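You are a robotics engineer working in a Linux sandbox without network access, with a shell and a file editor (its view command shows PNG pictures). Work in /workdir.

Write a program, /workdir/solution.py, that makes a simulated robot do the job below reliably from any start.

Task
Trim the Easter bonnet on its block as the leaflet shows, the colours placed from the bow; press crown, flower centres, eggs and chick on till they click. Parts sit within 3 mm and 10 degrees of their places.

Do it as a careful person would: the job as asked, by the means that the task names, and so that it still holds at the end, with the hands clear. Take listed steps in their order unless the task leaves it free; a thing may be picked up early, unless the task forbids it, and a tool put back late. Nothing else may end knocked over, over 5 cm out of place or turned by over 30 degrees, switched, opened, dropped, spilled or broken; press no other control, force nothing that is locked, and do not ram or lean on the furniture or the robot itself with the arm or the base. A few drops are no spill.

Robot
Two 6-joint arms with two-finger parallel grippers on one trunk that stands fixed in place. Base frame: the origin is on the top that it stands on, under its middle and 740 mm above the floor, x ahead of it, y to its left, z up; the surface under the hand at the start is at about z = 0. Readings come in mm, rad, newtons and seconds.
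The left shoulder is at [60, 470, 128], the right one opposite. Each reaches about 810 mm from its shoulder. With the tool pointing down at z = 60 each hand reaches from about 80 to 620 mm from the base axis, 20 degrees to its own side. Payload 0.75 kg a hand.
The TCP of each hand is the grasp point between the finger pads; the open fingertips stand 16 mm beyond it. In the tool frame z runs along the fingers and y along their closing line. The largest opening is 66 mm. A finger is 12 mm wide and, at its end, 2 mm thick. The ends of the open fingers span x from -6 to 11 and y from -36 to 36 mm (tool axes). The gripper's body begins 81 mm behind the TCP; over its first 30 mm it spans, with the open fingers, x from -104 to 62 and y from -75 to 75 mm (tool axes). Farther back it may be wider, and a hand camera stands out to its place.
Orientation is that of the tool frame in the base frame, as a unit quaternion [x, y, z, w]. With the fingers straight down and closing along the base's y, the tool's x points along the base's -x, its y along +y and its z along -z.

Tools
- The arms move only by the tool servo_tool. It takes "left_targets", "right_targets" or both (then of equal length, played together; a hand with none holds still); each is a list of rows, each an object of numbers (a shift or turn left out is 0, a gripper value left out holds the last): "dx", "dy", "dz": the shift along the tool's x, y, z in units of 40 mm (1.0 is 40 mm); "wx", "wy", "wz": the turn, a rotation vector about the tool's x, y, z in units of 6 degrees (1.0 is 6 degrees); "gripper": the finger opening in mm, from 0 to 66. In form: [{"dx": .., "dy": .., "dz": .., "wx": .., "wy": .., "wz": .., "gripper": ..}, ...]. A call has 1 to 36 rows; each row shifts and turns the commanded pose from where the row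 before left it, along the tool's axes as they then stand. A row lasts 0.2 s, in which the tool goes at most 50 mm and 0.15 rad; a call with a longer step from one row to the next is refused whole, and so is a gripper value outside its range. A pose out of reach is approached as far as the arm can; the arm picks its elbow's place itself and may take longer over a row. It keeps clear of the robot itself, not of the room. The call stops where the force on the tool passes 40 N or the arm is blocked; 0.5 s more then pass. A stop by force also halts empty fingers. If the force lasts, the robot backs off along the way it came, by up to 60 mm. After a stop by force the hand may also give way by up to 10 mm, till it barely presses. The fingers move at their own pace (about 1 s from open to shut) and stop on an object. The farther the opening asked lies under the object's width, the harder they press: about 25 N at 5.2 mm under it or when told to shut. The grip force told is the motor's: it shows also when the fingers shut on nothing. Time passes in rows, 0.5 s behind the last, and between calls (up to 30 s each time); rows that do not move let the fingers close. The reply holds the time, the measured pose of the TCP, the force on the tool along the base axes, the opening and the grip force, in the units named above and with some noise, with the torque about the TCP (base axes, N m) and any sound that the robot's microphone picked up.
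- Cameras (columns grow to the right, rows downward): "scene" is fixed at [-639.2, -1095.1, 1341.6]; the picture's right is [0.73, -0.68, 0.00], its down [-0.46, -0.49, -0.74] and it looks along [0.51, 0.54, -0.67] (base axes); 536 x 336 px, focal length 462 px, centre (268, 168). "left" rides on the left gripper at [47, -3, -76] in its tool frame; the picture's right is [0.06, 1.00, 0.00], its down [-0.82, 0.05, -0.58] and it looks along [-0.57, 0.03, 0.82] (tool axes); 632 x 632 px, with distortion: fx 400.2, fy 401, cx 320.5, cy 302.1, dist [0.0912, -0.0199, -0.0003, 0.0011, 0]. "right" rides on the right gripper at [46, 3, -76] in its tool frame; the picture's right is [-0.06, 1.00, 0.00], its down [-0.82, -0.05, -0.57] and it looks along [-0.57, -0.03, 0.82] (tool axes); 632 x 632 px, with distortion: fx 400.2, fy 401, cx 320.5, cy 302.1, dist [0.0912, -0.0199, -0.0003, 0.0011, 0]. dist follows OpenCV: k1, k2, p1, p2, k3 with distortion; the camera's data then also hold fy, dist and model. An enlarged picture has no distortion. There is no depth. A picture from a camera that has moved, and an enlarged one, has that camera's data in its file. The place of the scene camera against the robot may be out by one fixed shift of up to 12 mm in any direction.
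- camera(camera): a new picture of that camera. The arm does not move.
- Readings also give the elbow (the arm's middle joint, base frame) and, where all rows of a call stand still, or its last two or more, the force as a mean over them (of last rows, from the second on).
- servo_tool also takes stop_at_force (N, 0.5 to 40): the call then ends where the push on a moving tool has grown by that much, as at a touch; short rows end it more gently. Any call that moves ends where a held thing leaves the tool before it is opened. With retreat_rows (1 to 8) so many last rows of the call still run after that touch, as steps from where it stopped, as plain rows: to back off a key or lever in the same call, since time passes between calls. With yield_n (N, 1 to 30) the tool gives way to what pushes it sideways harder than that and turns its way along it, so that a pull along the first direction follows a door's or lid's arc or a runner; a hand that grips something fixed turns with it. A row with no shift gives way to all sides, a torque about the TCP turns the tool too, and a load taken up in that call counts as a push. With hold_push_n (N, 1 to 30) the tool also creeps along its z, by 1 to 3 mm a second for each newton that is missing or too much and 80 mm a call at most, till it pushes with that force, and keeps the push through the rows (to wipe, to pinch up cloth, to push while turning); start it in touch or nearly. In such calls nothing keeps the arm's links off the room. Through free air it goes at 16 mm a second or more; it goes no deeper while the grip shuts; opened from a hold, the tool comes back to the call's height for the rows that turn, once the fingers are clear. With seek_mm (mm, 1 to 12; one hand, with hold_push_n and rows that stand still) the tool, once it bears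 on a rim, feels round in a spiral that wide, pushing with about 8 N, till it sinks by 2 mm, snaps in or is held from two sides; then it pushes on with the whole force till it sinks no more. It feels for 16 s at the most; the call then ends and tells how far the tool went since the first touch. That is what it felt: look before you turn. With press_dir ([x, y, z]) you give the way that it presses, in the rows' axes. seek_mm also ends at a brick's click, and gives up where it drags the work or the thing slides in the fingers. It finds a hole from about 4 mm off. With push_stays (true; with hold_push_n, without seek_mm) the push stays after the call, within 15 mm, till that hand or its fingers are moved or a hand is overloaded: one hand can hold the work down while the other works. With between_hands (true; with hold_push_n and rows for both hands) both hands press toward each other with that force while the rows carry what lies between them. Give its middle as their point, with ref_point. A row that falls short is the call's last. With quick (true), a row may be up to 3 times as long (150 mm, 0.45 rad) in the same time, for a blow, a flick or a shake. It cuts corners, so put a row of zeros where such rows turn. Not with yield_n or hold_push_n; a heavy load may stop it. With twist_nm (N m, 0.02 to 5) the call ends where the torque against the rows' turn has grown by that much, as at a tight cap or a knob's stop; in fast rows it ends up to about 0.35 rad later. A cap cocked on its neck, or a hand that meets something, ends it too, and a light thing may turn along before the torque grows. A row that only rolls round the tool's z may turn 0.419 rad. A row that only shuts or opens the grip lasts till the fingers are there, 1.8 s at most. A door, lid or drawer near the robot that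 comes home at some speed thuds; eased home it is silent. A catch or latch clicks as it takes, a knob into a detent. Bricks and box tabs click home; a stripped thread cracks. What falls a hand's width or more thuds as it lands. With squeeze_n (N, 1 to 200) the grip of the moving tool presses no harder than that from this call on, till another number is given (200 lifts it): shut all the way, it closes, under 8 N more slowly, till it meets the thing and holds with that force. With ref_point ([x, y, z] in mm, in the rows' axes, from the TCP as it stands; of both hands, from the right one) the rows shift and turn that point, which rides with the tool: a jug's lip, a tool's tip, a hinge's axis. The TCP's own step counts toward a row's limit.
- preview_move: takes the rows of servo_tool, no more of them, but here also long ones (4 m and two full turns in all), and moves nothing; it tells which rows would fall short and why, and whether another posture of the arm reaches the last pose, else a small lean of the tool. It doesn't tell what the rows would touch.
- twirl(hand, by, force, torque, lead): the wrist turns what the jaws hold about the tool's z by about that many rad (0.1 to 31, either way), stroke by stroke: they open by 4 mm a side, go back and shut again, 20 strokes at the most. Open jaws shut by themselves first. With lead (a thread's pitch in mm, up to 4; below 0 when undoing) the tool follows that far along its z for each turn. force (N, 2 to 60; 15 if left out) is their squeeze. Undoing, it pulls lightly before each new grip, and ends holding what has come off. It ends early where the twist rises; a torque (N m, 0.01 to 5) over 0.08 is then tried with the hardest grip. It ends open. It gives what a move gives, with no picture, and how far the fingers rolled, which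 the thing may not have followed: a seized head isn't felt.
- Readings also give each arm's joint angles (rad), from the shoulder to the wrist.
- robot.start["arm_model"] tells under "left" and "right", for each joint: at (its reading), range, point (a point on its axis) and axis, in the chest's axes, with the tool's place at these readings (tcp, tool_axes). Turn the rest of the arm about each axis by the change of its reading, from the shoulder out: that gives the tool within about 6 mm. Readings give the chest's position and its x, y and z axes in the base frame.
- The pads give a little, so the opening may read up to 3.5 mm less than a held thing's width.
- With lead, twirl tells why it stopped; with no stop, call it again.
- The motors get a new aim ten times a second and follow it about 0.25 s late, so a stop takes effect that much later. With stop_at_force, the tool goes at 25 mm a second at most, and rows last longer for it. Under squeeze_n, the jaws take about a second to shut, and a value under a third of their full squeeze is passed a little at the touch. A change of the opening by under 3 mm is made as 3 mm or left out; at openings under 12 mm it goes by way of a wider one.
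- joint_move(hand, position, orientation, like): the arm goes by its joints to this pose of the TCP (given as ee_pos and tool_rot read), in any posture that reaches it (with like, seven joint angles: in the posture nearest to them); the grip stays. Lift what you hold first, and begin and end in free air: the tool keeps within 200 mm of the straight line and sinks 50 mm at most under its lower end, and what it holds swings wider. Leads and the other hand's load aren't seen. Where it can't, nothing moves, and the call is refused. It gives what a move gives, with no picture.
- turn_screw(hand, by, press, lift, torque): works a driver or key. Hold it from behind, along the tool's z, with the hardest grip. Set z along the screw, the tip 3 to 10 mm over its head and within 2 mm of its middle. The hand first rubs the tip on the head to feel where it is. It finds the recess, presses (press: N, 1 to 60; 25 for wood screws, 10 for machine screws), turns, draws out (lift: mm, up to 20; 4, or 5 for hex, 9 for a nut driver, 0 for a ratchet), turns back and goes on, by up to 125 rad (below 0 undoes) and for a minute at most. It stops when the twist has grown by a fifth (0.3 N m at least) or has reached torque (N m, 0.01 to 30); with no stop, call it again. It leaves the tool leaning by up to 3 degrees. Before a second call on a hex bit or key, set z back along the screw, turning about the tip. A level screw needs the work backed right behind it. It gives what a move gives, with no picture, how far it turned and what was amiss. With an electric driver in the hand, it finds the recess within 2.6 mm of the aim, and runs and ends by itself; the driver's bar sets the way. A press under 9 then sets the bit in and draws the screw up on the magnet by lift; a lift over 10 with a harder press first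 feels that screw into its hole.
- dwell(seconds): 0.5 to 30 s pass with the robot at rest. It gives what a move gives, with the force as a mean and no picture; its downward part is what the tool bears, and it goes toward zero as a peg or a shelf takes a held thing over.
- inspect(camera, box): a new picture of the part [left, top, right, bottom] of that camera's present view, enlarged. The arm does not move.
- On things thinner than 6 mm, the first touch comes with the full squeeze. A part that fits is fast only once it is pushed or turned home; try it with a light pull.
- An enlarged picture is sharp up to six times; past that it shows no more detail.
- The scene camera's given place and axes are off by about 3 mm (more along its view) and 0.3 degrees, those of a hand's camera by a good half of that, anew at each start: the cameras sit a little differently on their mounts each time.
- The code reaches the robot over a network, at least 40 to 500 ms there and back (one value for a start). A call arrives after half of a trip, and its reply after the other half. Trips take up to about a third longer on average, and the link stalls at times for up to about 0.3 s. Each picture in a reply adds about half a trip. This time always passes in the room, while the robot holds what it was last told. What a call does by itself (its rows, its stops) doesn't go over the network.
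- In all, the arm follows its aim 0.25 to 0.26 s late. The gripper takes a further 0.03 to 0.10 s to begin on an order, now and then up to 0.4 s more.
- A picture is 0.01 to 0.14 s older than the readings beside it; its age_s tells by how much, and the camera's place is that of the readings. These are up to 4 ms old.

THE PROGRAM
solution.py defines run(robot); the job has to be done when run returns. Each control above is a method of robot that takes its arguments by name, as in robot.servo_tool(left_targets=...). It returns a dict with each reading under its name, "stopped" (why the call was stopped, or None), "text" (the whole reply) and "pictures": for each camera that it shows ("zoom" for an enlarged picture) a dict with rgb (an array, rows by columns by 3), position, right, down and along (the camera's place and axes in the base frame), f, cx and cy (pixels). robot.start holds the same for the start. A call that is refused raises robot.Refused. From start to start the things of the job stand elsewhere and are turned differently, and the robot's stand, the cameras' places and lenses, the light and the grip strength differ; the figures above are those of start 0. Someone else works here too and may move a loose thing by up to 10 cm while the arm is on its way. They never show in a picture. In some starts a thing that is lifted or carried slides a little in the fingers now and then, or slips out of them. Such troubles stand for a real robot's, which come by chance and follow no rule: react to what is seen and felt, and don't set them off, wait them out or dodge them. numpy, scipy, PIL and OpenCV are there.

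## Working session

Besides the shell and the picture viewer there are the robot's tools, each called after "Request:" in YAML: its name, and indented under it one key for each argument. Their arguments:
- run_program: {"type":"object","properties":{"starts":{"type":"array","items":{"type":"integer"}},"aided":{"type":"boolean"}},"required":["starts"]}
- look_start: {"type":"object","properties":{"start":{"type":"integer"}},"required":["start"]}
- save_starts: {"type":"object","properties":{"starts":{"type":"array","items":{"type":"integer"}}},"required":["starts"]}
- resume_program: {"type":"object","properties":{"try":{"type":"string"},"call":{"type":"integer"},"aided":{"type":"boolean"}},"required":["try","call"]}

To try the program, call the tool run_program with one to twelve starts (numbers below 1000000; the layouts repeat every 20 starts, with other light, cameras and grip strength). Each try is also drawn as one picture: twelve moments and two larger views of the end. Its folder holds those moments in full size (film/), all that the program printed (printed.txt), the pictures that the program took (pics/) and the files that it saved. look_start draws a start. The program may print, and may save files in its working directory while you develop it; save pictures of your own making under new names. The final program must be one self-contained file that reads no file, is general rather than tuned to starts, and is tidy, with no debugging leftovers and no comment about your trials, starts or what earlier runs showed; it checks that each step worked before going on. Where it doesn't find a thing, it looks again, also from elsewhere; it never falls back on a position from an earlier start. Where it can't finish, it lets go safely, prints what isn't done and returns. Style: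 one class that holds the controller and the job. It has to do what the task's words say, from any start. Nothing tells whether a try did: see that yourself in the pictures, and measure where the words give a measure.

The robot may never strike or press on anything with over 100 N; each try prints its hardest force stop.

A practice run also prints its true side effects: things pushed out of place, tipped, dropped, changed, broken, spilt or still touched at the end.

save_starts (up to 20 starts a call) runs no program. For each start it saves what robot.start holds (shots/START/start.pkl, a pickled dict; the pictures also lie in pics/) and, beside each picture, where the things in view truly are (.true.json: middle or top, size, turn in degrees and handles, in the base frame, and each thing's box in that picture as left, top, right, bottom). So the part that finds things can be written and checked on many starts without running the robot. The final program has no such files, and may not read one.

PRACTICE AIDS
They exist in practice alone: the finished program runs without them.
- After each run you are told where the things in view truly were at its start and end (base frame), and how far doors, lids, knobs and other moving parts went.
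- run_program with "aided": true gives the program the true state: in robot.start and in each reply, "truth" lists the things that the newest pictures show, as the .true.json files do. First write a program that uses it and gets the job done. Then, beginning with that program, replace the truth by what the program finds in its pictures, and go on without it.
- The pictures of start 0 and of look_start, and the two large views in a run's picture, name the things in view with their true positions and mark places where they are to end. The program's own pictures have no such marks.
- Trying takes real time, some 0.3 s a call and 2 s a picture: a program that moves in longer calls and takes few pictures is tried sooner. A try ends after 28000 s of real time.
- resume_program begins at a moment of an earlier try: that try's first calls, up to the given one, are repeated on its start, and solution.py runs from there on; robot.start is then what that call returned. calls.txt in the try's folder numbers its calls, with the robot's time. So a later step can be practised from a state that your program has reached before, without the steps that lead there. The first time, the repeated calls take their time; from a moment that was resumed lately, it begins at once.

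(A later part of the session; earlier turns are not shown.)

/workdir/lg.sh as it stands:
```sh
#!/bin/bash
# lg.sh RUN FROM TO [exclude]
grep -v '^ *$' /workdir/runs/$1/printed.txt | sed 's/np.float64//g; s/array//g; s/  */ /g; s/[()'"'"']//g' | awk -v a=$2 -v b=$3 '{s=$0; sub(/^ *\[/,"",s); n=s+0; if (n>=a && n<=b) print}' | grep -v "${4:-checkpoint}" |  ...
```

View /workdir/tmp/m.png

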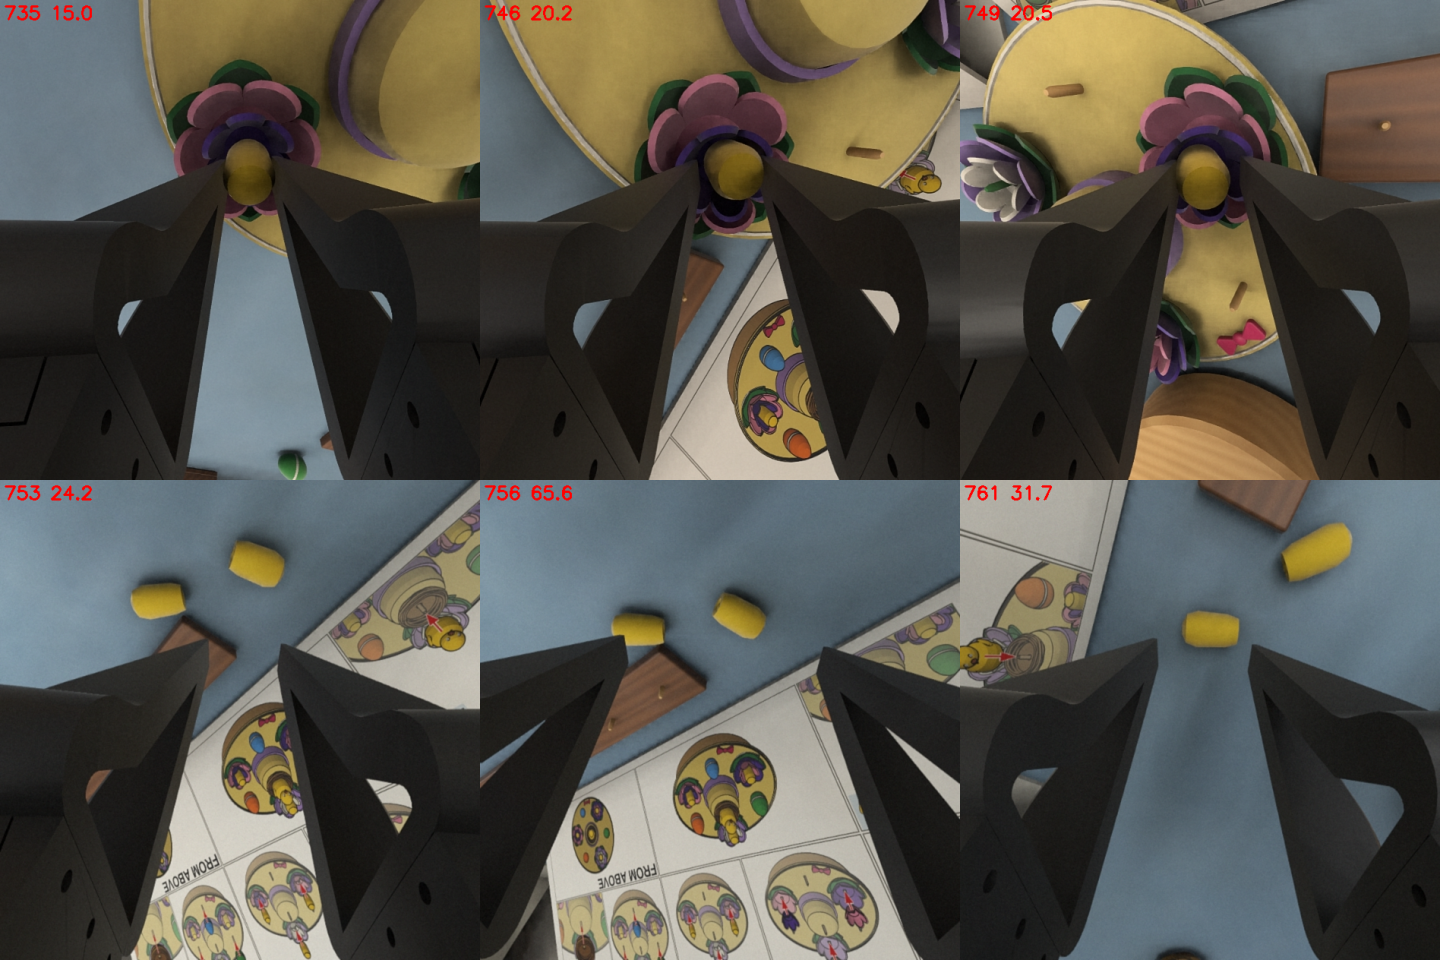

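```bash
cd /workdir; W=210 ./lg.sh 058_start14 291 545 'checkpoint\|below\|in_place\|plan\|route\|TEXT\|settled\|sweep large, pink$' | head -50; ls runs/058_start14/v_{39,40,41,42,43,47,52,53}?.pkl | sed 's/.*v_//' | tr '\n' ' '
```

```text
[291 615s l] bonnet 0.98 143.0 [ 0.2 -0. -0.1 -0.04 -0.11 0.24] 40.33
[291 615s l] seat leaf 0.92 0.98
[291 615s l] DONE leaf, green, 320
[291 615s l] move large, pink, 80 large, pink 3.79 right True 12.01 0.16 [ 332.13 -135.63 9.07] 0.74
[294 625s r] refit large 0.47 0.88 [-0.91 0.29 1.96 -0.17 0.02 -0.31] 0.99 1
[299 634s r] refit large 0.73 0.92 [-0.29 -0.09 -0.96 0.05 -0.01 -0.06] 1.0 1
[302 638s r] refit large 0.94 0.98 [-0.15 0.11 -0.42 0.55 -0.15 0.12] 1.0 0
[303 640s r] gripped large -0.1 49.6 33.1 [-0.21 1.18 0.18]
[305 642s r] hold 0.73 0.93 [-0.71 -0.27 -0.05 0.25 -0.63 -0.11] 49.6
[306 645s r] MISHAP stopped in row 5 right hand: the held thing left the tool; the commanded pose is now the measured one large, pink [ 342.75 -104.51 68.99] @ play:1182 < follow:1200 < travel:1303 < slip_on:18
[315 670s r] sweep large, pink large, 0.36, [ 326., -120., 4.], 178
[319 682s r] inspect large, pink 0.44 0.91 0.39 [ 331.95 -122.07 6.89] 3 -2.29
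[319 682s r] move large, pink, 80 large, pink 3.29 right True 12.14 0.16 [ 331.95 -122.07 6.89] 2.94
[321 687s r] refit large 0.75 0.94 [-1.81 -0.27 3.36 -0.94 0.5 0. ] 0.99 2
[325 693s r] refit large 0.82 0.95 [-0.34 -0.31 -0.18 -0.73 0.86 -0.13] 1.0 1
[328 697s r] refit large 0.83 0.95 [-0.05 0.1 -0.46 0.01 -0.17 -0.01] 1.0 1
[329 699s r] gripped large 0.47 49.6 32.9 [ 0.05 -0.7 -0.03]
[331 701s r] hold 0.75 0.93 [-0.69 -0.39 -0.02 0.67 -0.48 0.2 ] 49.6
[334 712s r] hold 0.96 0.97 [ 0.1 -0.07 -0.11 0.13 0.73 -0.03] 49.6
[334 712s r] bonnet 0.48 45.0 [-0.35 0.78 0.44 -0.17 0.3 -0.06] 40.77
[337 716s r] hold 0.96 0.97 [-0.01 -0.09 -0.01 0.44 0. 0.15] 49.6
[337 716s r] bonnet 0.45 74.0 [ 1.57 2.57 -1.67 -0.02 -0.09 -2.95] 39.1
[347 736s r] hold 0.95 0.97 [-0.27 0.01 -0.27 0.11 -1.09 0.01] 49.6
[347 736s r] entered [ 0.24 0.71 11.07 -0.04 -0.46 -0.16] [3.8, 6.6, 7.8]
[350 740s r] hold 0.94 0.97 [-0.12 -0.03 0.13 0.05 -0.39 -0.09] 49.6
[350 740s r] bonnet 0.52 49.0 [-0.3 0.46 0.11 0.38 -0.2 1.93] 39.2
[353 745s r] hold 0.93 0.97 [ 0.04 0.04 -0.07 -0.19 0.16 0.09] 49.6
[353 745s r] bonnet 0.37 62.0 [ 1.28 -0.99 0.75 -0.18 0.43 -1.68] 39.96
[356 759s r] hold 0.92 0.96 [-0.1 0.05 0.01 -0.35 -0.48 -0.2 ] 49.6
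[360 766s r] put 0.52 [ 0.35 1.9 0.52 1.17 -0.66 0.15]
[365 775s r] review 0.17 37.0 [-1.58 0.31 0.84 -0.33 0.28 10.01]
[368 786s r] review 0.72 154.0 False
[372 804s r] review 0.63 138.0 [-0.08 -4.33 2.34 -0.21 0.33 -1.69]
[372 804s r] bonnet 0.68 119.0 [-0.05 -0.02 -0.53 0.28 -0. 2.47] 41.01
[376 814s r] inspect large, pink 0.49 0.92 0.45 [322.42 -88.13 7.55] 3 -1.68
[376 814s r] move large, pink, 80 large, pink 3.17 right True 12.3 0.27 [322.42 -88.13 7.55] 3.17
[378 821s r] refit large 0.49 0.86 [ 0.79 0.47 2.43 0.87 -0.05 -0.25] 0.99 2
[382 828s r] refit large 0.65 0.91 [ 0.46 0. -0.08 0.77 -1.08 -0.08] 1.0 1
[385 832s r] refit large 0.59 0.86 [-0.2 0. -0.19 0.29 -0.22 0.05] 1.0 1
[386 834s r] gripped large 0.22 49.6 32.7 [-0.94 -1.06 0.32]
[388 836s r] hold 0.67 0.91 [-1.56 -0.33 -0.21 0.61 -0.78 0.24] 49.6
[390 841s r] hold 0.89 0.95 [-0.05 0.01 0.02 0.08 0.46 0.12] 49.6
[390 841s r] bonnet 0.57 25.0 [ 0.31 3.74 -1.54 -0.17 -0.16 2.11] 39.47
[393 845s r] hold 0.91 0.95 [ 0.2 0.04 -0.06 -0.6 1.01 -0.12] 49.6
[393 845s r] bonnet 0.45 38.0 [-0.76 -0.17 -0.19 0.22 -0.24 -0.49] 39.28
[395 849s r] MISHAP stopped in row 5 right hand: the held thing left the tool; the commanded pose is now the measured one large, pink [339.38 60.65 90.8 ] @ play:1182 < shift:1208 < settle:1235 < slip_on:1860 <
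[401 861s r] sweep large, pink large, 0.48, [358., 54., 67.], 41
[406 877s r] inspect large, pink 0.49 0.97 0.46 [355.03 55.38 62.41] 43 46.98
[406 877s r] move large, pink, 80 large, pink 8.49 right True 56.79 0.29 [355.03 55.38 62.41] 43.43
[409 887s r] refit large 0.52 0.98 [-0.97 -0.04 -0.83 1.07 -0.05 -0.79] 0.77 44
390.pkl 393.pkl 401.pkl 403.pkl 406.pkl 409.pkl 413.pkl 419.pkl 422.pkl 425.pkl 427.pkl 430.pkl 432.pkl 436.pkl 438.pkl 471.pkl 473.pkl 476.pkl 521.pkl 523.pkl 525.pkl 528.pkl 533.pkl 538.pkl 
```

View /workdir/runs/058_start14/film.png

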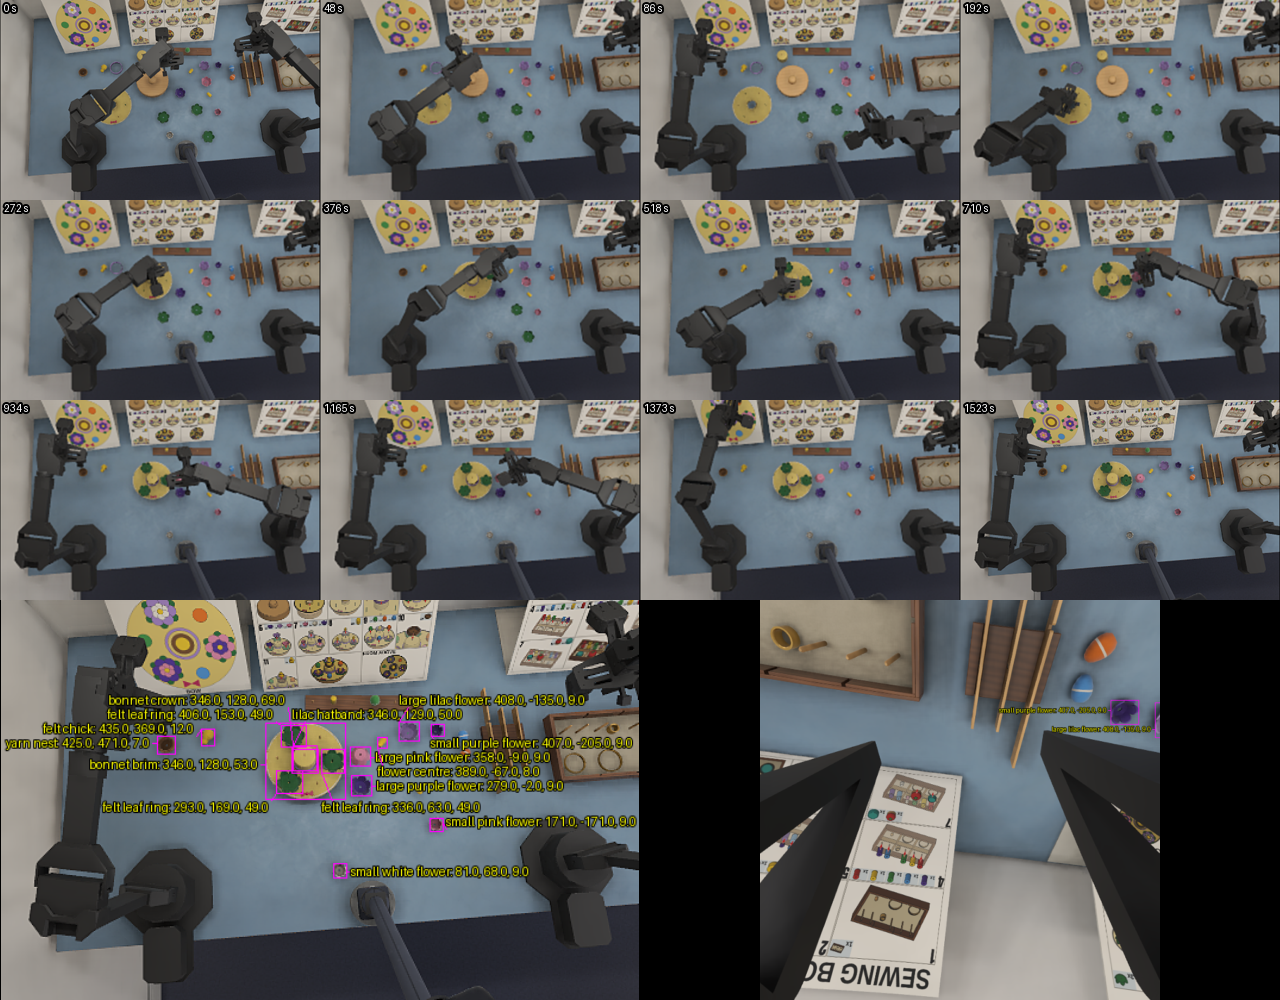

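```bash
cd /workdir; ls; wc -l src/*.py; cat src/40_space.py src/45_grips.py
```

```text
__pycache__
dev.py
devjob.py
exp
lg.sh
mk.sh
mont.py
old
pics
rs.sh
runs
shots
solution.py
src
start0
tmp
   125 src/10_kin.py
   103 src/20_shapes.py
   256 src/30_vision.py
   343 src/35_detect.py
   139 src/40_space.py
    98 src/45_grips.py
   318 src/50_job.py
   237 src/55_look.py
   122 src/60_plan.py
   287 src/65_handle.py
  2028 total
# ---------------------------------------------------------------- room to move

CELL, CORNER, CELLS = 2.5, np.array([-300., -900.]), (420, 760)
GRID = CORNER + CELL * np.stack(np.meshgrid(*map(np.arange, CELLS), indexing="ij"), -1)
TIERS = np.array([0, 5, 10, 17, 26, 40, 54, 68, 85, 105, 130, 170, 220, 290, 380, 600])
CLUTTER_HEIGHT, SLAT_HEIGHT, FOOT_HEIGHT, RACK_HEIGHT, RACK_PIN_HEIGHT = 68., 40., 32., 10., 17.


def paint(heights, points, height, combine=np.maximum):
    """Raise (or lower) the map to that height within the convex hull of the points."""
    hull = cv2.convexHull(np.float32((points[:, 1::-1] - CORNER[::-1]) / CELL))
    mask = cv2.fillConvexPoly(np.zeros(CELLS, np.uint8), np.int32(hull * 16), 1, shift=4) > 0
    heights[mask] = combine(heights[mask], height)


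def smooth(mask, *passes):
    for operation, size in passes:
        mask = cv2.morphologyEx(np.uint8(mask), operation, np.ones(size))
    return mask > 0


def count_colours(views, things):
    """For each cell, in how many pictures it is bare, brown, anything but bare, behind a part, or wood a little higher up."""
    ground, counts = np.dstack([GRID, np.zeros(CELLS)]), np.zeros((6, *CELLS), np.uint8)
    for view in views:
        sight = ground - view.frame[:3, 3]
        steep = (sight @ view.frame[:3, 2] > 0.6 * norm(sight)) & (view.frame[2, 3] > 0.35 * norm(sight))
        pixels, masked = project(view, ground[steep]), altered(view)
        for thing in things:
            hide(masked, SHAPES[thing.kind], thing.frame, 5)
        plain, labels = labels_at(view, pixels), labels_at(masked, pixels)
        above = labels_at(masked, project(view, ground[steep] + UP * SLAT_HEIGHT / 2))
        counts[:, steep] += [plain == LABEL["table"], labels == LABEL["brown"], ~np.isin(labels, [LABEL["table"], LABEL["dark"]]),
                             labels != plain, above == LABEL["wood"], above != LABEL["dark"]]
    return counts


def chart_room(views, things):
    """Height map of all that isn't a part of the job, by where the pictures show bare table; and the y of the left wall."""
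    bare, brown, other, shaded, wood, seen = count_colours(views, things)
    free = smooth((bare > 0.1 * other) | (shaded > 0) & (other == 0), (cv2.MORPH_OPEN, (2, 2)), (cv2.MORPH_CLOSE, (2, 2)))
    slats = smooth((wood > 0.6 * seen) & (wood > 1), (cv2.MORPH_OPEN, (2, 2)), (cv2.MORPH_DILATE, (5, 5)))
    heights = np.where(free, slats * SLAT_HEIGHT, CLUTTER_HEIGHT)
    strips = smooth((brown > 0.5 * other) & ~free, (cv2.MORPH_OPEN, (4, 4)), (cv2.MORPH_CLOSE, (1, 25)))
    count, blobs = cv2.connectedComponents(np.uint8(strips))
    for k in range(1, count):
        centre, sides, angle = cv2.minAreaRect(np.float32(GRID[blobs == k]))
        if 200 < max(sides) < 330 and 25 < min(sides) < 60 and centre[0] > 350:
            rack = standing([*centre, 0], angle * DEG + np.pi / 2 * (sides[1] > sides[0]))
            corners = np.array([[x, y, 0] for x in (-1, 1) for y in (-1, 1)])
            paint(heights, carry(rack, corners * [310 - max(sides) / 2, 28, 0]), RACK_HEIGHT, np.minimum)
            paint(heights, carry(rack, corners * [149, 19, 0]), RACK_HEIGHT)
            for along in np.arange(-2.5, 3) * 51.6:
                paint(heights, carry(rack, circle(1.5, 0, 8, (along, 0))), RACK_PIN_HEIGHT)
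    wall = smooth((heights >= CLUTTER_HEIGHT) & (GRID[..., 0] > 480), (cv2.MORPH_OPEN, (17, 5)))
    foot = np.min(np.where(wall, GRID[..., 0], 750), 0, keepdims=True)
    beyond = GRID[..., 0] - cv2.morphologyEx(foot, cv2.MORPH_OPEN, np.ones((1, 17)))
    heights = np.where(beyond > -12, np.maximum(heights * (beyond < -5), 1.75 * (beyond + 16)), heights)
    left_wall = GRID[smooth(free, (cv2.MORPH_OPEN, (9, 9)))][:, 1].max()
    heights[GRID[..., 1] > left_wall] = 900
    for shoulder in SHOULDER.values():
        paint(heights, circle(135, 0, at=shoulder), FOOT_HEIGHT, np.minimum)
        paint(heights, circle(62, 0, at=shoulder), 170)
    paint(heights, circle(45, 0), 54)
    paint(heights, circle(22, 0), 900)
    return heights, left_wall


def distance_field(heights):
    """For each tier and cell, how far the nearest thing on the map is; below zero inside of one."""
    field = np.full((len(TIERS), *CELLS), 250, np.float32)
    for k, tier in enumerate(TIERS):
        solid = np.uint8(heights >= max(tier, 1))
        outside, inside = (cv2.distanceTransform(mask, cv2.DIST_L2, 5) for mask in (1 - solid, solid))
        level = np.maximum(CELL * (outside - inside - 0.5 + solid), np.where(solid, tier - heights, 0))
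        for j in range(k, len(TIERS)):
            field[j] = np.minimum(field[j], np.hypot(np.maximum(level, 0), TIERS[j] - tier) if j > k else level)
    return field


def posts_of(thing):
    """Upright cylinders (x, y, radius, top, foot) that hold the thing between them and reach down through the table."""
    form = SHAPES[thing.kind]
    if tilt(thing.frame) > 0.5:
        spine = carry(thing.frame, np.outer([0.3, 0.5, 0.7], UP * form.height))
        return np.array([(x, y, form.radius, levels(thing.kind, thing.frame).max(), -np.inf) for x, y, _ in spine])
    if thing.kind == "brim":
        rows = [(0, 0, 95, SHEET), (0, 0, 23.5, 17.4), (83, 0, 10, 7)]
        rows += [(*solid[-12:, :2].mean(0), 2.5, solid[-1, 2]) for solid in form.solids["darker"]]
    else:
        rows = {"block": [(0, 0, 78, BLOCK_TOP), (0, 0, 21, 67)], "crown": [(0, 0, 27.5, CROWN_TOP), (0, 0, 2.5, CROWN_PIN_TOP)]
                }.get(thing.kind, [(0, 0, form.radius, form.height)])
    rows = np.array(rows, float)
    tops = carry(thing.frame, rows[:, [0, 1, 3]])
    return np.c_[tops[:, :2], rows[:, 2], tops[:, 2] + rows[:, 2] * np.sin(tilt(thing.frame)), np.full(len(rows), -np.inf)]


def cell_of(points):
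    return tuple(np.moveaxis(np.clip(np.rint((points[..., :2] - CORNER) / CELL).astype(int), 0, np.array(CELLS) - 1), -1, 0))


def hand_balls(opening):
    """Balls (x, y, z, radius) in the tool frame that cover the hand, with more to spare the farther back they are."""
    balls = [(0, 0, -130, 50), (0, 0, -200, 55), (-102, 0, -102, 9), (-80, 0, -119, 26)]
    for side in (-1, 1):
        for back in (0, 5, 11, 19, 30, 44):
            section = finger_section(back) + [0, opening / 2, 0]
            points = [*section[1::2], section[1::2].mean(0), *(section[::2] if back < 10 else [])]
            balls += [(x, side * y, z, 0.08 * back) for x, y, z in points]
        balls += [(x, side * (opening / 2 + 20), -52, 18) for x in (-16, 18)]
        balls += [(0, side * 55, -92, 32), (0, side * 18, -92, 32)]
        balls += [(x, side * 10, z, 8) for x, z in ((42, -74), (60, -74), (60, -90))]
        balls += [(x, side * 28, z, 9) for x, z in ((-60, -102), (-81, -102), (-102, -102), (-102, -136))]
    return np.array(balls)


def clearance(room, points, radii=0.):
    """How far sets of balls stay off the things on the map and the posts."""
    row, column = cell_of(points)
    level = np.interp(points[..., 2], TIERS[:-1], np.arange(len(TIERS) - 1))
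    below, above = (room.field[level.astype(int) + k, row, column] for k in (0, 1))
    free = below + (above - below) * (level % 1)
    low, high = points.reshape(-1, 3).min(0) - 60, points.reshape(-1, 3).max(0) + 60
    for x, y, radius, top, foot in room.posts:
        if low[0] - radius < x < high[0] + radius and low[1] - radius < y < high[1] + radius and top > low[2]:
            out = np.hypot(points[..., 0] - x, points[..., 1] - y) - radius
            up = np.maximum(points[..., 2] - top, foot - points[..., 2])
            free = np.minimum(free, np.where((out > 0) & (up > 0), np.hypot(out, up), np.maximum(out, up)))
    return np.min(free - radii, -1)


def leeway_in(room, tools, balls):
    """How far the balls on a tool at these poses stay off all things and the table, which fingertips may come near."""
    if len(tools) > 1000:
        return np.concatenate([leeway_in(room, tools[k:k + 1000], balls) for k in range(0, len(tools), 1000)])
    points = carry(tools, balls[:, :3])
    return np.minimum(clearance(room, points, balls[:, 3]), np.min(points[..., 2] - balls[:, 3] + 5 * (balls[:, 3] < 3), -1))


# ---------------------------------------------------------------- grips and paths

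# Height on the upright part where the pads meet it, how far the fingertips reach past that, and its width there.
GRIPS = {"brim": (11, 6, 47), "crown": (18, 6, 55), "band": (7, 4.5, 62), "nest": (7.5, 4.5, 45), "leaf": (10, 6, 60),
         "large": (13, 4, 51), "small": (16, 3.8, 33), "egg": (13.6, 6, 25.4), "centre": (17, 5, 16), "chick": (15, 5.5, 28)}
NOTCH_GRIPS = {"leaf": (8, 5, 53), "large": (14, 5, 48), "small": (15, 5, 31)}     # for a cup that lies on its face
SOFT = {"leaf": 0.92, "egg": 0.905, "chick": 0.86}    # felt squashes, holes and all: it is pinched to this share of its width
CUPS = ("leaf", "large", "small")
LYING = {"egg": 100 * DEG, "centre": 86 * DEG, "chick": 97 * DEG}    # how far they tilt when they lie on the table
LEANS = np.array([0, 12, -12, 23, -23, 34, -34, 41, -41, 46, -46, 51, -51, 56, -56]) * DEG
MAX_LEAN, SEAT_LEAN, HOVER, WIDEST = 57 * DEG, 25 * DEG, 50., 66.


def upturned(kind, frame):
    return kind in CUPS and tilt(frame) > 115 * DEG


def grips(kind, frame):
    """Poses of the TCP from which the fingers can take the part, and how wide it is between them."""
    (height, depth, width), axis = GRIPS[kind], frame[:3, 2]
    if upturned(kind, frame):
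        ways = [(*frame[:3, :3] @ way, *NOTCH_GRIPS[kind]) for way in circle(1, 0, 12)[1::2]]
    elif kind in CUPS or abs(axis[2]) > 0.8:
        count = 6 if kind in CUPS else 4 if kind == "chick" else 24
        ways = [(*frame[:3, :3] @ way, height, depth, width) for way in circle(1, 0, count)]
    else:
        level, length = np.cross(UP, axis) / norm(axis[:2]), SHAPES[kind].height
        ways = [(*level * side, min(height, 13.6), 4, width) for side in (-1, 1)]
        ways += [(*axis * side, length / 2, 4, length) for side in (-1, 1) if kind in ("egg", "centre")]
    leans = LEANS if kind in ROLLING or tilt(frame) > 0.3 else LEANS[:5]
    ways, lean = np.repeat(ways, len(leans), 0), np.tile(leans, len(ways))
    across, (height, depth, width) = ways[:, :3], ways[:, 3:].T
    rot = spin(2, heading(across) - np.pi / 2) @ spin(0, np.arcsin(np.clip(across[:, 2], -1, 1))) @ downward(0, lean)
    tips = frame[:3, 3] + axis * height[:, None] + rot[..., 2] * depth[:, None]
    tips[:, 2] = np.maximum(tips[:, 2], max(levels(kind, frame).min(), 0) + 1.5 + 4.8 * np.abs(np.sin(lean)))
    return pose(tips - rot @ FINGERTIP, rot), width


def rides(thing, host):
    """Whether the loose thing lies in or on that cup."""
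    off = middle(thing.kind, thing.frame) - middle(host.kind, host.frame)
    return host.kind in CUPS and not thing.step and off[2] > 1 and norm(off[:2]) < SHAPES[host.kind].radius + 4


def tipped(kind, frame, tip, place, yaws):
    """The part brought to that tilt by the shortest way, turned to these headings, and set down at the place."""
    twists = np.arange(6) * np.pi / 3 if upturned(kind, frame) else [heading(frame[2, :3] * [-1, 1, 1])]
    return np.concatenate([rested(kind, place, yaws, tip, twist) for twist in twists])


def variants(kind, frame):
    """The poses in which the part is just as right as in this one."""
    period = SHAPES[kind].period if kind != "brim" and SHAPES[kind].period else np.pi / 12
    return frame @ pose(rot=spin(2, np.arange(round(2 * np.pi / period)) * period))


def most_like(frames, frame):
    return frames[np.argmin(angle_between(frames, frame))]


def astride(width, spare=8):
    return np.minimum(width + spare, WIDEST)


def leeway(hand, q, wall):
    """How far the arm is from its joints' limits, or (at 250 mm to the rad) from the trunk and the wall on the left."""
    shoulder, way = SHOULDER[hand][:2], np.stack([np.cos(q[..., 0]), np.sin(q[..., 0])], -1)
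    elbow = UPPER_ARM[2] * np.sin(q[..., 1])
    wrist = elbow + UPPER_ARM[0] * np.cos(q[..., 1]) + FOREARM * np.sin(q[..., 1] + q[..., 2])
    by_trunk = norm(shoulder + way * np.minimum(-way @ shoulder, wrist)[..., None]) - 75
    by_wall = wall - shoulder[1] - np.maximum(elbow * way[..., 1], wrist * way[..., 1]) - 50
    by_limits = np.minimum(q - JOINT_LOW, JOINT_HIGH - q).min(-1)
    return np.nan_to_num(np.minimum(by_limits, np.minimum(by_trunk, by_wall) / 250), nan=-1)


def lean_of(tools):
    return np.pi - tilt(tools)


def between(start, end, count=9):
    step = gap(end, start)
    return np.array([nudged(start, step * share) for share in np.linspace(0, 1, count)])


def strides(hand, path):
    """How long each step of a joint path is, with turns counted at 330 mm to the rad."""
    tools = links(hand, path)[0]
    return np.maximum(norm(np.diff(tools[:, :3, 3], axis=0)), 330 * angle_between(tools[1:], tools[:-1])) + 1e-6


def part_points(kind):
    """Points all over the part, close enough together that no pin gets between them."""
    form = SHAPES[kind]
    if kind == "brim":
        return circle(form.radius, 0, 30)
    return lathe([(form.radius * 0.35, 0), (form.radius * 0.7, 0), (form.radius, form.height / 2), (0, form.height)], 10)
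```

```bash
cd /workdir; cat src/50_job.py
```

```text
# ---------------------------------------------------------------- the job

# The leaflet's steps: the part, and the angle of its pin counter-clockwise from the bow (None: in the middle).
STEMS, PEGS = (80, 200, 320), (20, 140, 260)
STEPS = [(("brim", "straw"), None), (("crown", "straw"), None), (("band", "lilac"), None),
         *((("leaf", "green"), angle) for angle in STEMS),
         *((("large", colour), angle) for colour, angle in zip(("pink", "lilac", "purple"), STEMS)),
         *((("small", colour), angle) for colour, angle in zip(("purple", "white", "pink"), STEMS)),
         *((("centre", "gold"), angle) for angle in STEMS),
         *((("egg", colour), angle) for colour, angle in zip(("blue", "orange", "lime"), PEGS)),
         (("nest", "brown"), None), (("chick", "gold"), None)]
# For each part: the height of its seat over the brim's underside, that of the tip it slips over, and its turn from the bow.
SEATS = {"brim": (0, 27.5, 0), "crown": (DECK, 27.5, 0), "band": (DECK, DECK + CROWN_TOP, 0),
         "leaf": (3.3, STEM_TOP, 30), "large": (6.4, STEM_TOP, 0), "small": (9.3, STEM_TOP, 30),
         "centre": (11.7, STEM_TOP, 0), "egg": (DECK, PEG_TOP, 0),
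         "nest": (38.3, DECK + CROWN_PIN_TOP, 0), "chick": (41, DECK + CROWN_PIN_TOP, 0)}
# The parts that click home: the point where fingertips can press them, and how far apart the fingers are for that.
CLICKING = {"crown": (UP * CROWN_TOP, 28), "centre": (UP * 24, 0), "egg": (UP * 33.9, 0), "chick": (HEAD + UP * 9.4, 0)}
PATIENCE = 70    # actions that one step may take
MISHAPS = (RuntimeError, ValueError, cv2.error)
BRIM_SLACK = [5, 5, 1, 0.006, 0.006, 0.1]
# Places to look from: bearing and distance from the shoulder, height, and the tool's lean, roll and sideways lean.
HOME = (10, 300, 300, 0, 0, 0)
LOOKOUTS = [(10, 300, 310, -8, 0, 0), (35, 290, 310, -8, 0, 0), (60, 300, 300, -10, 30, 10), (85, 330, 290, -5, -30, -10),
            (85, 460, 230, 0, 60, 0), (65, 480, 220, 0, -70, 20), (50, 420, 260, -5, -110, 0), (45, 380, 250, -10, 70, -25),
            (20, 350, 280, -5, 120, 0), (10, 330, 300, 0, 90, 0), (10, 400, 260, -5, 60, 0), (40, 460, 260, 25, 0, 0)]
RUN_IN = 11.
ROW_UNITS = np.repeat([40, 6 * DEG], 3)
SAG = np.array([0, -2.65, -2.5, -12, -12, 0]) / 1000     # how far each joint's aim has to lead it for each N m of weight,
STICK = np.array([4.8, 2.5, 7.2, 1.8, 1.8, 4]) / 1000       # how far to overcome its friction,
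DRAG = np.array([0, 1.3, 0, 0, 0, 0]) / 1000            # and how much that grows with the weight


def lookout(hand, bearing, distance, height, lean, roll, side):
    """Joint angles for a place to look from; the left arm's are mirrored."""
    bearing, roll, side = np.array([bearing, roll, side]) * DEG * (-1 if hand == "left" else 1)
    rot = spin(2, bearing) @ spin(0, side) @ downward(0, lean * DEG) @ spin(2, roll)
    return joints(hand, pose(SHOULDER[hand] * [1, 1, 0] + spin(2, bearing) @ [distance, 0, height], rot))


def seat_of(step, brim):
    (kind, _), angle = step
    height, _, twist = SEATS[kind]
    place = spin(2, (angle or 0) * DEG) @ [ORBIT * (angle is not None), 0, height]
    return brim @ standing(place, twist * DEG)


class Milliner:
    """Drives both arms and trims the bonnet."""

    def __init__(self, robot):
        self.robot = robot
        self.q, self.command, self.opening, self.given_mounts, self.tables = {}, {}, {}, {}, {}
        self.errors = {hand: np.zeros(len(ERROR_SPREAD)) for hand in HANDS}
        self.things, self.failed, self.heights, self.field, self.wall = [], [], None, None, np.inf
        self.adrift = set()     # the hands whose aim isn't known exactly since a stop
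        self.hand, self.held, self.clicked, self.mishap = "left", None, False, None
        self.read(robot.start)
        for hand in HANDS:
            self.given_mounts[hand] = inv(links(hand, self.q[hand])[0]) @ given_frame(robot.start["pictures"][hand])
        self.mounts = dict(self.given_mounts)

    def note(self, *words):
        pass

    def show(self, *words):
        pass

    # ------------------------------------------------------------ moving

    def listen(self, reply):
        self.clicked |= any(word in str(reply.get("heard")) for word in ("snap", "click"))

    def read(self, reply):
        self.reply = reply
        self.listen(reply)
        for hand in HANDS:
            rot = Rotation.from_quat(reply[hand + "_tool_rot"]).as_matrix()
            self.q[hand] = joints(hand, pose(reply[hand + "_ee_pos"], rot))
            self.opening[hand] = reply[hand + "_grip_width"]

    def tool(self):
        return true_tool(self.hand, self.q[self.hand], self.errors[self.hand])

    def solve(self, tools, hand=None):
        return true_joints(hand or self.hand, tools, self.errors[hand or self.hand])

    def leeway(self, q, hand=None):
        """Below zero, these joint angles are out of reach."""
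        return leeway(hand or self.hand, q, self.wall)

    def near(self, tool):
        """Joint angles for that pose, with the tool leaning outward as much as it takes to reach it."""
        axis = np.cross(tool[:3, 3] - SHOULDER[self.hand], UP)
        q = self.solve(np.array([nudged(tool, np.r_[0, 0, 0, axis / norm(axis) * lean * DEG]) for lean in range(0, 30, 3)]))
        return q[np.argmax(np.minimum(self.leeway(q), 0.04))]

    def play(self, aims, opening=None, may_stop=False, **options):
        """Send the working arm's aim through these poses, one a row. False if it was stopped, where that may be."""
        hand, ends, aims = self.hand, [self.command[self.hand], *aims], []
        for start, end in zip(ends, ends[1:]):
            step = gap(end, start)
            aims += [*between(start, end, 2 + int(max(norm(step[:3]) / 45, norm(step[3:]) / 0.14)))[1:]]
        for first in range(0, len(aims), 36):
            rows, command = [], self.command[hand]
            for tool in aims[first:first + 36]:
                step = gap(inv(command) @ tool, pose())
                step = np.r_[step[:3].round(1), step[3:].round(3)]
                command = command @ nudged(pose(), step)
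                rows.append(dict(zip(("dx", "dy", "dz", "wx", "wy", "wz"), (step / ROW_UNITS).tolist())))
            if opening is not None:
                rows[0]["gripper"] = float(np.clip(opening, 0, WIDEST))
            self.read(self.robot.servo_tool(**{hand + "_targets": rows}, **options))
            self.command[hand] = links(hand, self.q[hand])[0] if self.reply["stopped"] else command
            if self.reply["stopped"] or "out of reach" in self.reply["text"]:
                self.adrift.add(hand)
            if self.reply["stopped"] and not may_stop:
                raise RuntimeError(self.reply["stopped"])
            if self.reply["stopped"]:
                return False
        return True

    def follow(self, path, pace, opening=None, **options):
        """Move along a joint path at that many mm a row, leading the soft joints by what weight and friction take."""
        if self.leeway(path).min() < -0.1:
            raise RuntimeError("the way is out of reach")
        walked = np.r_[0, np.cumsum(strides(self.hand, path))]
        ease = 0.3 * (walked[-1] > 2 * pace)
        count = int(np.ceil(walked[-1] / pace * (1 + ease)))
        shares = np.arange(1, count + 1) / count
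        shares = shares - ease * np.sin(2 * np.pi * shares) / (2 * np.pi)
        rows = np.array([np.interp(shares * walked[-1], walked, joint) for joint in path.T]).T
        ways = np.clip(np.diff(rows, axis=0, prepend=path[:1]) * count / 0.001, -1, 1)
        rows, ways = np.vstack([rows, rows[-1], rows[-1], rows[-1]]), np.vstack([ways, ways[-1], ways[-1], np.zeros(6)])
        weight = gravity(self.hand, rows)
        return self.play(links(self.hand, rows + SAG * weight + ways * (STICK + DRAG * np.abs(weight)))[0], opening, **options)

    def glide(self, tool, pace=10., opening=None, **options):
        """Move the TCP straight to that pose."""
        return self.follow(self.solve(between(self.tool(), tool)), pace, opening, **options)

    def shift(self, steps, **options):
        """Shift the aim by these steps, one a row, without turning it; the joints then trail it steadily."""
        return self.play(shifted(self.command[self.hand], np.cumsum(steps, 0)), **options)

    def sink(self, depth, pace=2.5, **options):
        count = int(np.ceil(abs(depth) / pace))
        return self.shift([-UP * depth / count] * count, **options)

    def lower(self, tool, beyond=0.):
        """Sink to the height of that pose or till something is in the way. How much is left to go."""
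        left = self.tool()[2, 3] - tool[2, 3]
        for limit in (np.inf, 3, 3, 3):
            depth = min(left + beyond, limit)
            if depth < 0.8:
                break
            self.sink(depth)
            before, left = left, self.tool()[2, 3] - tool[2, 3]
            if before - left < 0.25 * depth:
                break
        return left

    def relax(self):
        self.glide(self.tool())

    def settle(self, tool, point=FINGERTIP, tolerance=0.5):
        """Come down to that pose from above, and again with a better aim till that point of the tool is in its place."""
        self.glide(shifted(tool, UP * RUN_IN))
        q, arm = self.q[self.hand], (tool[:3, 3] - SHOULDER[self.hand]) * [1, 1, 0]
        trail = gap(*links(self.hand, q + np.outer([1, 0], STICK * [0, 1, 1, 0, -1, 0]))[0])[:3]
        self.shift([(trail - UP * RUN_IN) / 5] * 5)
        for attempt in range(7):
            off = (carry(tool, point[None]) - carry(self.tool(), point[None]))[0]
            if norm(off * [1, 1, 0.25]) < tolerance * (1 + attempt / 10):
                break
            swing = np.cross(UP, arm)
            swing *= STICK[0] * np.clip(swing @ off / norm(arm) / 0.4, -1, 1)
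            self.shift([UP * RUN_IN + 0.8 * off + swing, 0 * UP, 0 * UP, -swing, *np.outer([0.3, 0.25, 0.2, 0.15, 0.1], -UP * RUN_IN)])
        self.note("settled", attempt, off)

    def rise(self, height, pace=8.):
        self.follow(np.array([self.near(shifted(self.tool(), UP * lift)) for lift in np.linspace(0, height, 6)]), pace)

    def set_fingers(self, opening, rows=1, **options):
        return self.play(self.command[self.hand][None].repeat(rows, 0), opening, True, **options)

    def grip(self, width=0.):
        """Shut the fingers hard, or with just the force that pinches a soft part to that width."""
        for force in (1, 1.5, 2, 2.5, 3, 4, 5) if width else [200]:
            self.set_fingers(0, 6 if width else 2, squeeze_n=force)
            if width and self.opening[self.hand] <= width:
                break

    def room(self, *ignored, hollow=False):
        """All that is in the way but these things; the space under the bonnet's brim counts as free only if hollow."""
        posts = [np.zeros((0, 5))]
        for thing in self.things:
            if thing.known != LOST and all(thing is not other for other in (*ignored, self.held)):
                posts.append(posts_of(thing))
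                if hollow and thing.step and thing.kind == "brim":
                    posts[-1][0, 3:] = BLOCK_TOP + 3, BLOCK_TOP - 9
        return SimpleNamespace(field=self.field, posts=np.vstack(posts))

    def headroom(self, path, opening=0.):
        """How far the hand and what it holds stay off all things, at each of these joint angles."""
        balls = hand_balls(max(opening, self.opening[self.hand]))
        if self.held:
            points = carry(self.held.hold, part_points(self.held.kind))
            balls = np.vstack([balls, np.c_[points, np.zeros(len(points))]])
        return leeway_in(self.room(), true_tool(self.hand, path, self.errors[self.hand]), balls)

    def route(self, goal, opening):
        """The best joint path to these joint angles that clears the room: lifted and drawn in as far as it needs to be."""
        hand = self.hand
        ends = np.array([self.q[hand], goal])
        tools, best = true_tool(hand, ends, self.errors[hand]), (np.inf, None)
        inward = (SHOULDER[hand] - tools[:, :3, 3]) * [1, 1, 0]
        for level, pull in ((level, pull) for level in (0, 60, 85, 110, 140, 180, 240) for pull in (0, 0.1, 0.25)):
            lifted = shifted(tools, np.maximum(level - tools[:, 2, 3:], 0) * UP + pull * inward)
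            corners = np.vstack([ends[0], self.solve(lifted) if level or pull else ends, ends[1]])
            if np.isnan(corners).any():
                continue
            path = np.vstack([np.linspace(a, b, n, endpoint=False) for a, b, n in zip(corners, corners[1:], (8, 50, 8))] + [goal])
            free, steps = self.headroom(path, opening), strides(hand, path)
            walked = np.r_[0, np.cumsum(steps)]
            wanted = np.minimum(14, np.minimum(free[0] + 0.3 * walked, free[-1] + 0.3 * (walked[-1] - walked)))
            cost = walked[-1] + 40 * max(0, np.max(wanted - free)) ** 2
            cost += 1e7 * max(0, min(0, self.leeway(ends).min()) - 0.01 - self.leeway(path).min())
            best = min(best, (cost, path), key=lambda pair: pair[0])
        self.note("route", round(best[0]), round(strides(hand, best[1]).sum()))
        return best[1]

    def travel(self, goal, opening=None):
        """Go to these joint angles, clear of all things."""
        if self.leeway(goal) < -0.05:
            raise RuntimeError("the place is out of reach")
        if self.hand in self.adrift:
            self.jump(self.q[self.hand] if self.leeway(self.q[self.hand]) > -0.1 else lookout(self.hand, *HOME))
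        self.follow(self.route(goal, opening or 0), 20 if self.held else 26, opening)
        if norm(links(self.hand, goal)[0][:3, 3] - self.reply[self.hand + "_ee_pos"]) > 40:
            self.adrift.add(self.hand)
            raise RuntimeError("the arm didn't get there")

    def jump(self, q):
        """Let the robot itself take the arm to these joint angles, which gives it a known aim."""
        hand = self.hand
        aim = links(hand, q + SAG * gravity(hand, q))[0]
        like = np.insert(q * ([-1, 1, 1, -1, 1, -1] if hand == "left" else 1), 2, 0)
        self.read(self.robot.joint_move(hand=hand, position=aim[:3, 3].tolist(), like=like.tolist(),
                                        orientation=Rotation.from_matrix(aim[:3, :3]).as_quat().tolist()))
        self.command[hand] = aim
        self.adrift.discard(hand)

    def use(self, hand):
        """Let this hand do the work, with the other one out of its way."""
        if hand != self.hand:
            self.travel(lookout(self.hand, *HOME))
            self.hand = hand

    # ------------------------------------------------------------ looking

    def picture(self):
        reply = self.robot.camera(camera=self.hand)
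        self.listen(reply)
        return reply["pictures"][self.hand]

    def view_of(self, hand, picture):
        view = make_view(picture, self.tables[hand])
        view.hand, view.q = hand, joints(hand, view.frame @ inv(self.given_mounts[hand]))
        return view

    def place_view(self, view):
        view.tool = true_tool(view.hand, view.q, self.errors[view.hand])
        view.frame = view.tool @ self.mounts[view.hand]
        hide(view, fingers(self.opening[view.hand], (0, 20, 40, 60, 85)), view.tool)
        return view

    def look(self):
        return self.place_view(self.view_of(self.hand, self.picture()))

    def survey(self):
        """Look the table over with both hands; from that, learn the arms' errors, the things' places and the room."""
        for self.hand in HANDS[::-1]:
            self.jump(lookout(self.hand, *HOME))
        views = []
        for self.hand in HANDS:
            pictures = []
            for place in [*LOOKOUTS, HOME]:
                self.follow(np.linspace(self.q[self.hand], lookout(self.hand, *place), 20), 26)
                pictures += [self.picture()] if place != HOME else []
            self.tables[self.hand] = table_colour(pictures)
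            own = [self.view_of(self.hand, picture) for picture in pictures]
            self.mounts[self.hand] = mount_by_fingers(own, self.mounts[self.hand], WIDEST)
            views += [self.place_view(view) for view in own]
        plain = [sort for sort in COUNT if sort[0] not in ROLLING]
        for doubt, sorts in ((1., [sort for sort in plain if sort[0] in ("block", "brim", "large", "leaf")]), (0.2, plain)):
            sightings = [found for view in views for found in spot(view, sorts, doubt)]
            sure = [found for found in sightings if found.quality > 0.6 and found.bare > 0.4 and found.shown > 0.45]
            self.errors = calibrate(sure, self.mounts, self.errors)[0]
            local = [inv(found.view.frame) @ found.frame for found in sightings]
            views = [self.place_view(view) for view in views]
            for found, frame in zip(sightings, local):
                found.frame = found.view.frame @ frame
        sightings += [found for view in views for found in spot(view, [sort for sort in COUNT if sort[0] in ROLLING])]
        self.things = gather(sightings, views)
        self.heights, self.wall = chart_room(views, [thing for thing in self.things if thing.known != LOST])
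        self.field = distance_field(self.heights)

    def the(self, kind):
        return next(thing for thing in self.things if thing.kind == kind)

    def without(self, view, things):
        """The picture with these things blotted out."""
        view = altered(view)
        for thing in things:
            hide(view, SHAPES[thing.kind], view.tool @ thing.hold if thing is self.held else thing.frame, 4)
        return view
```

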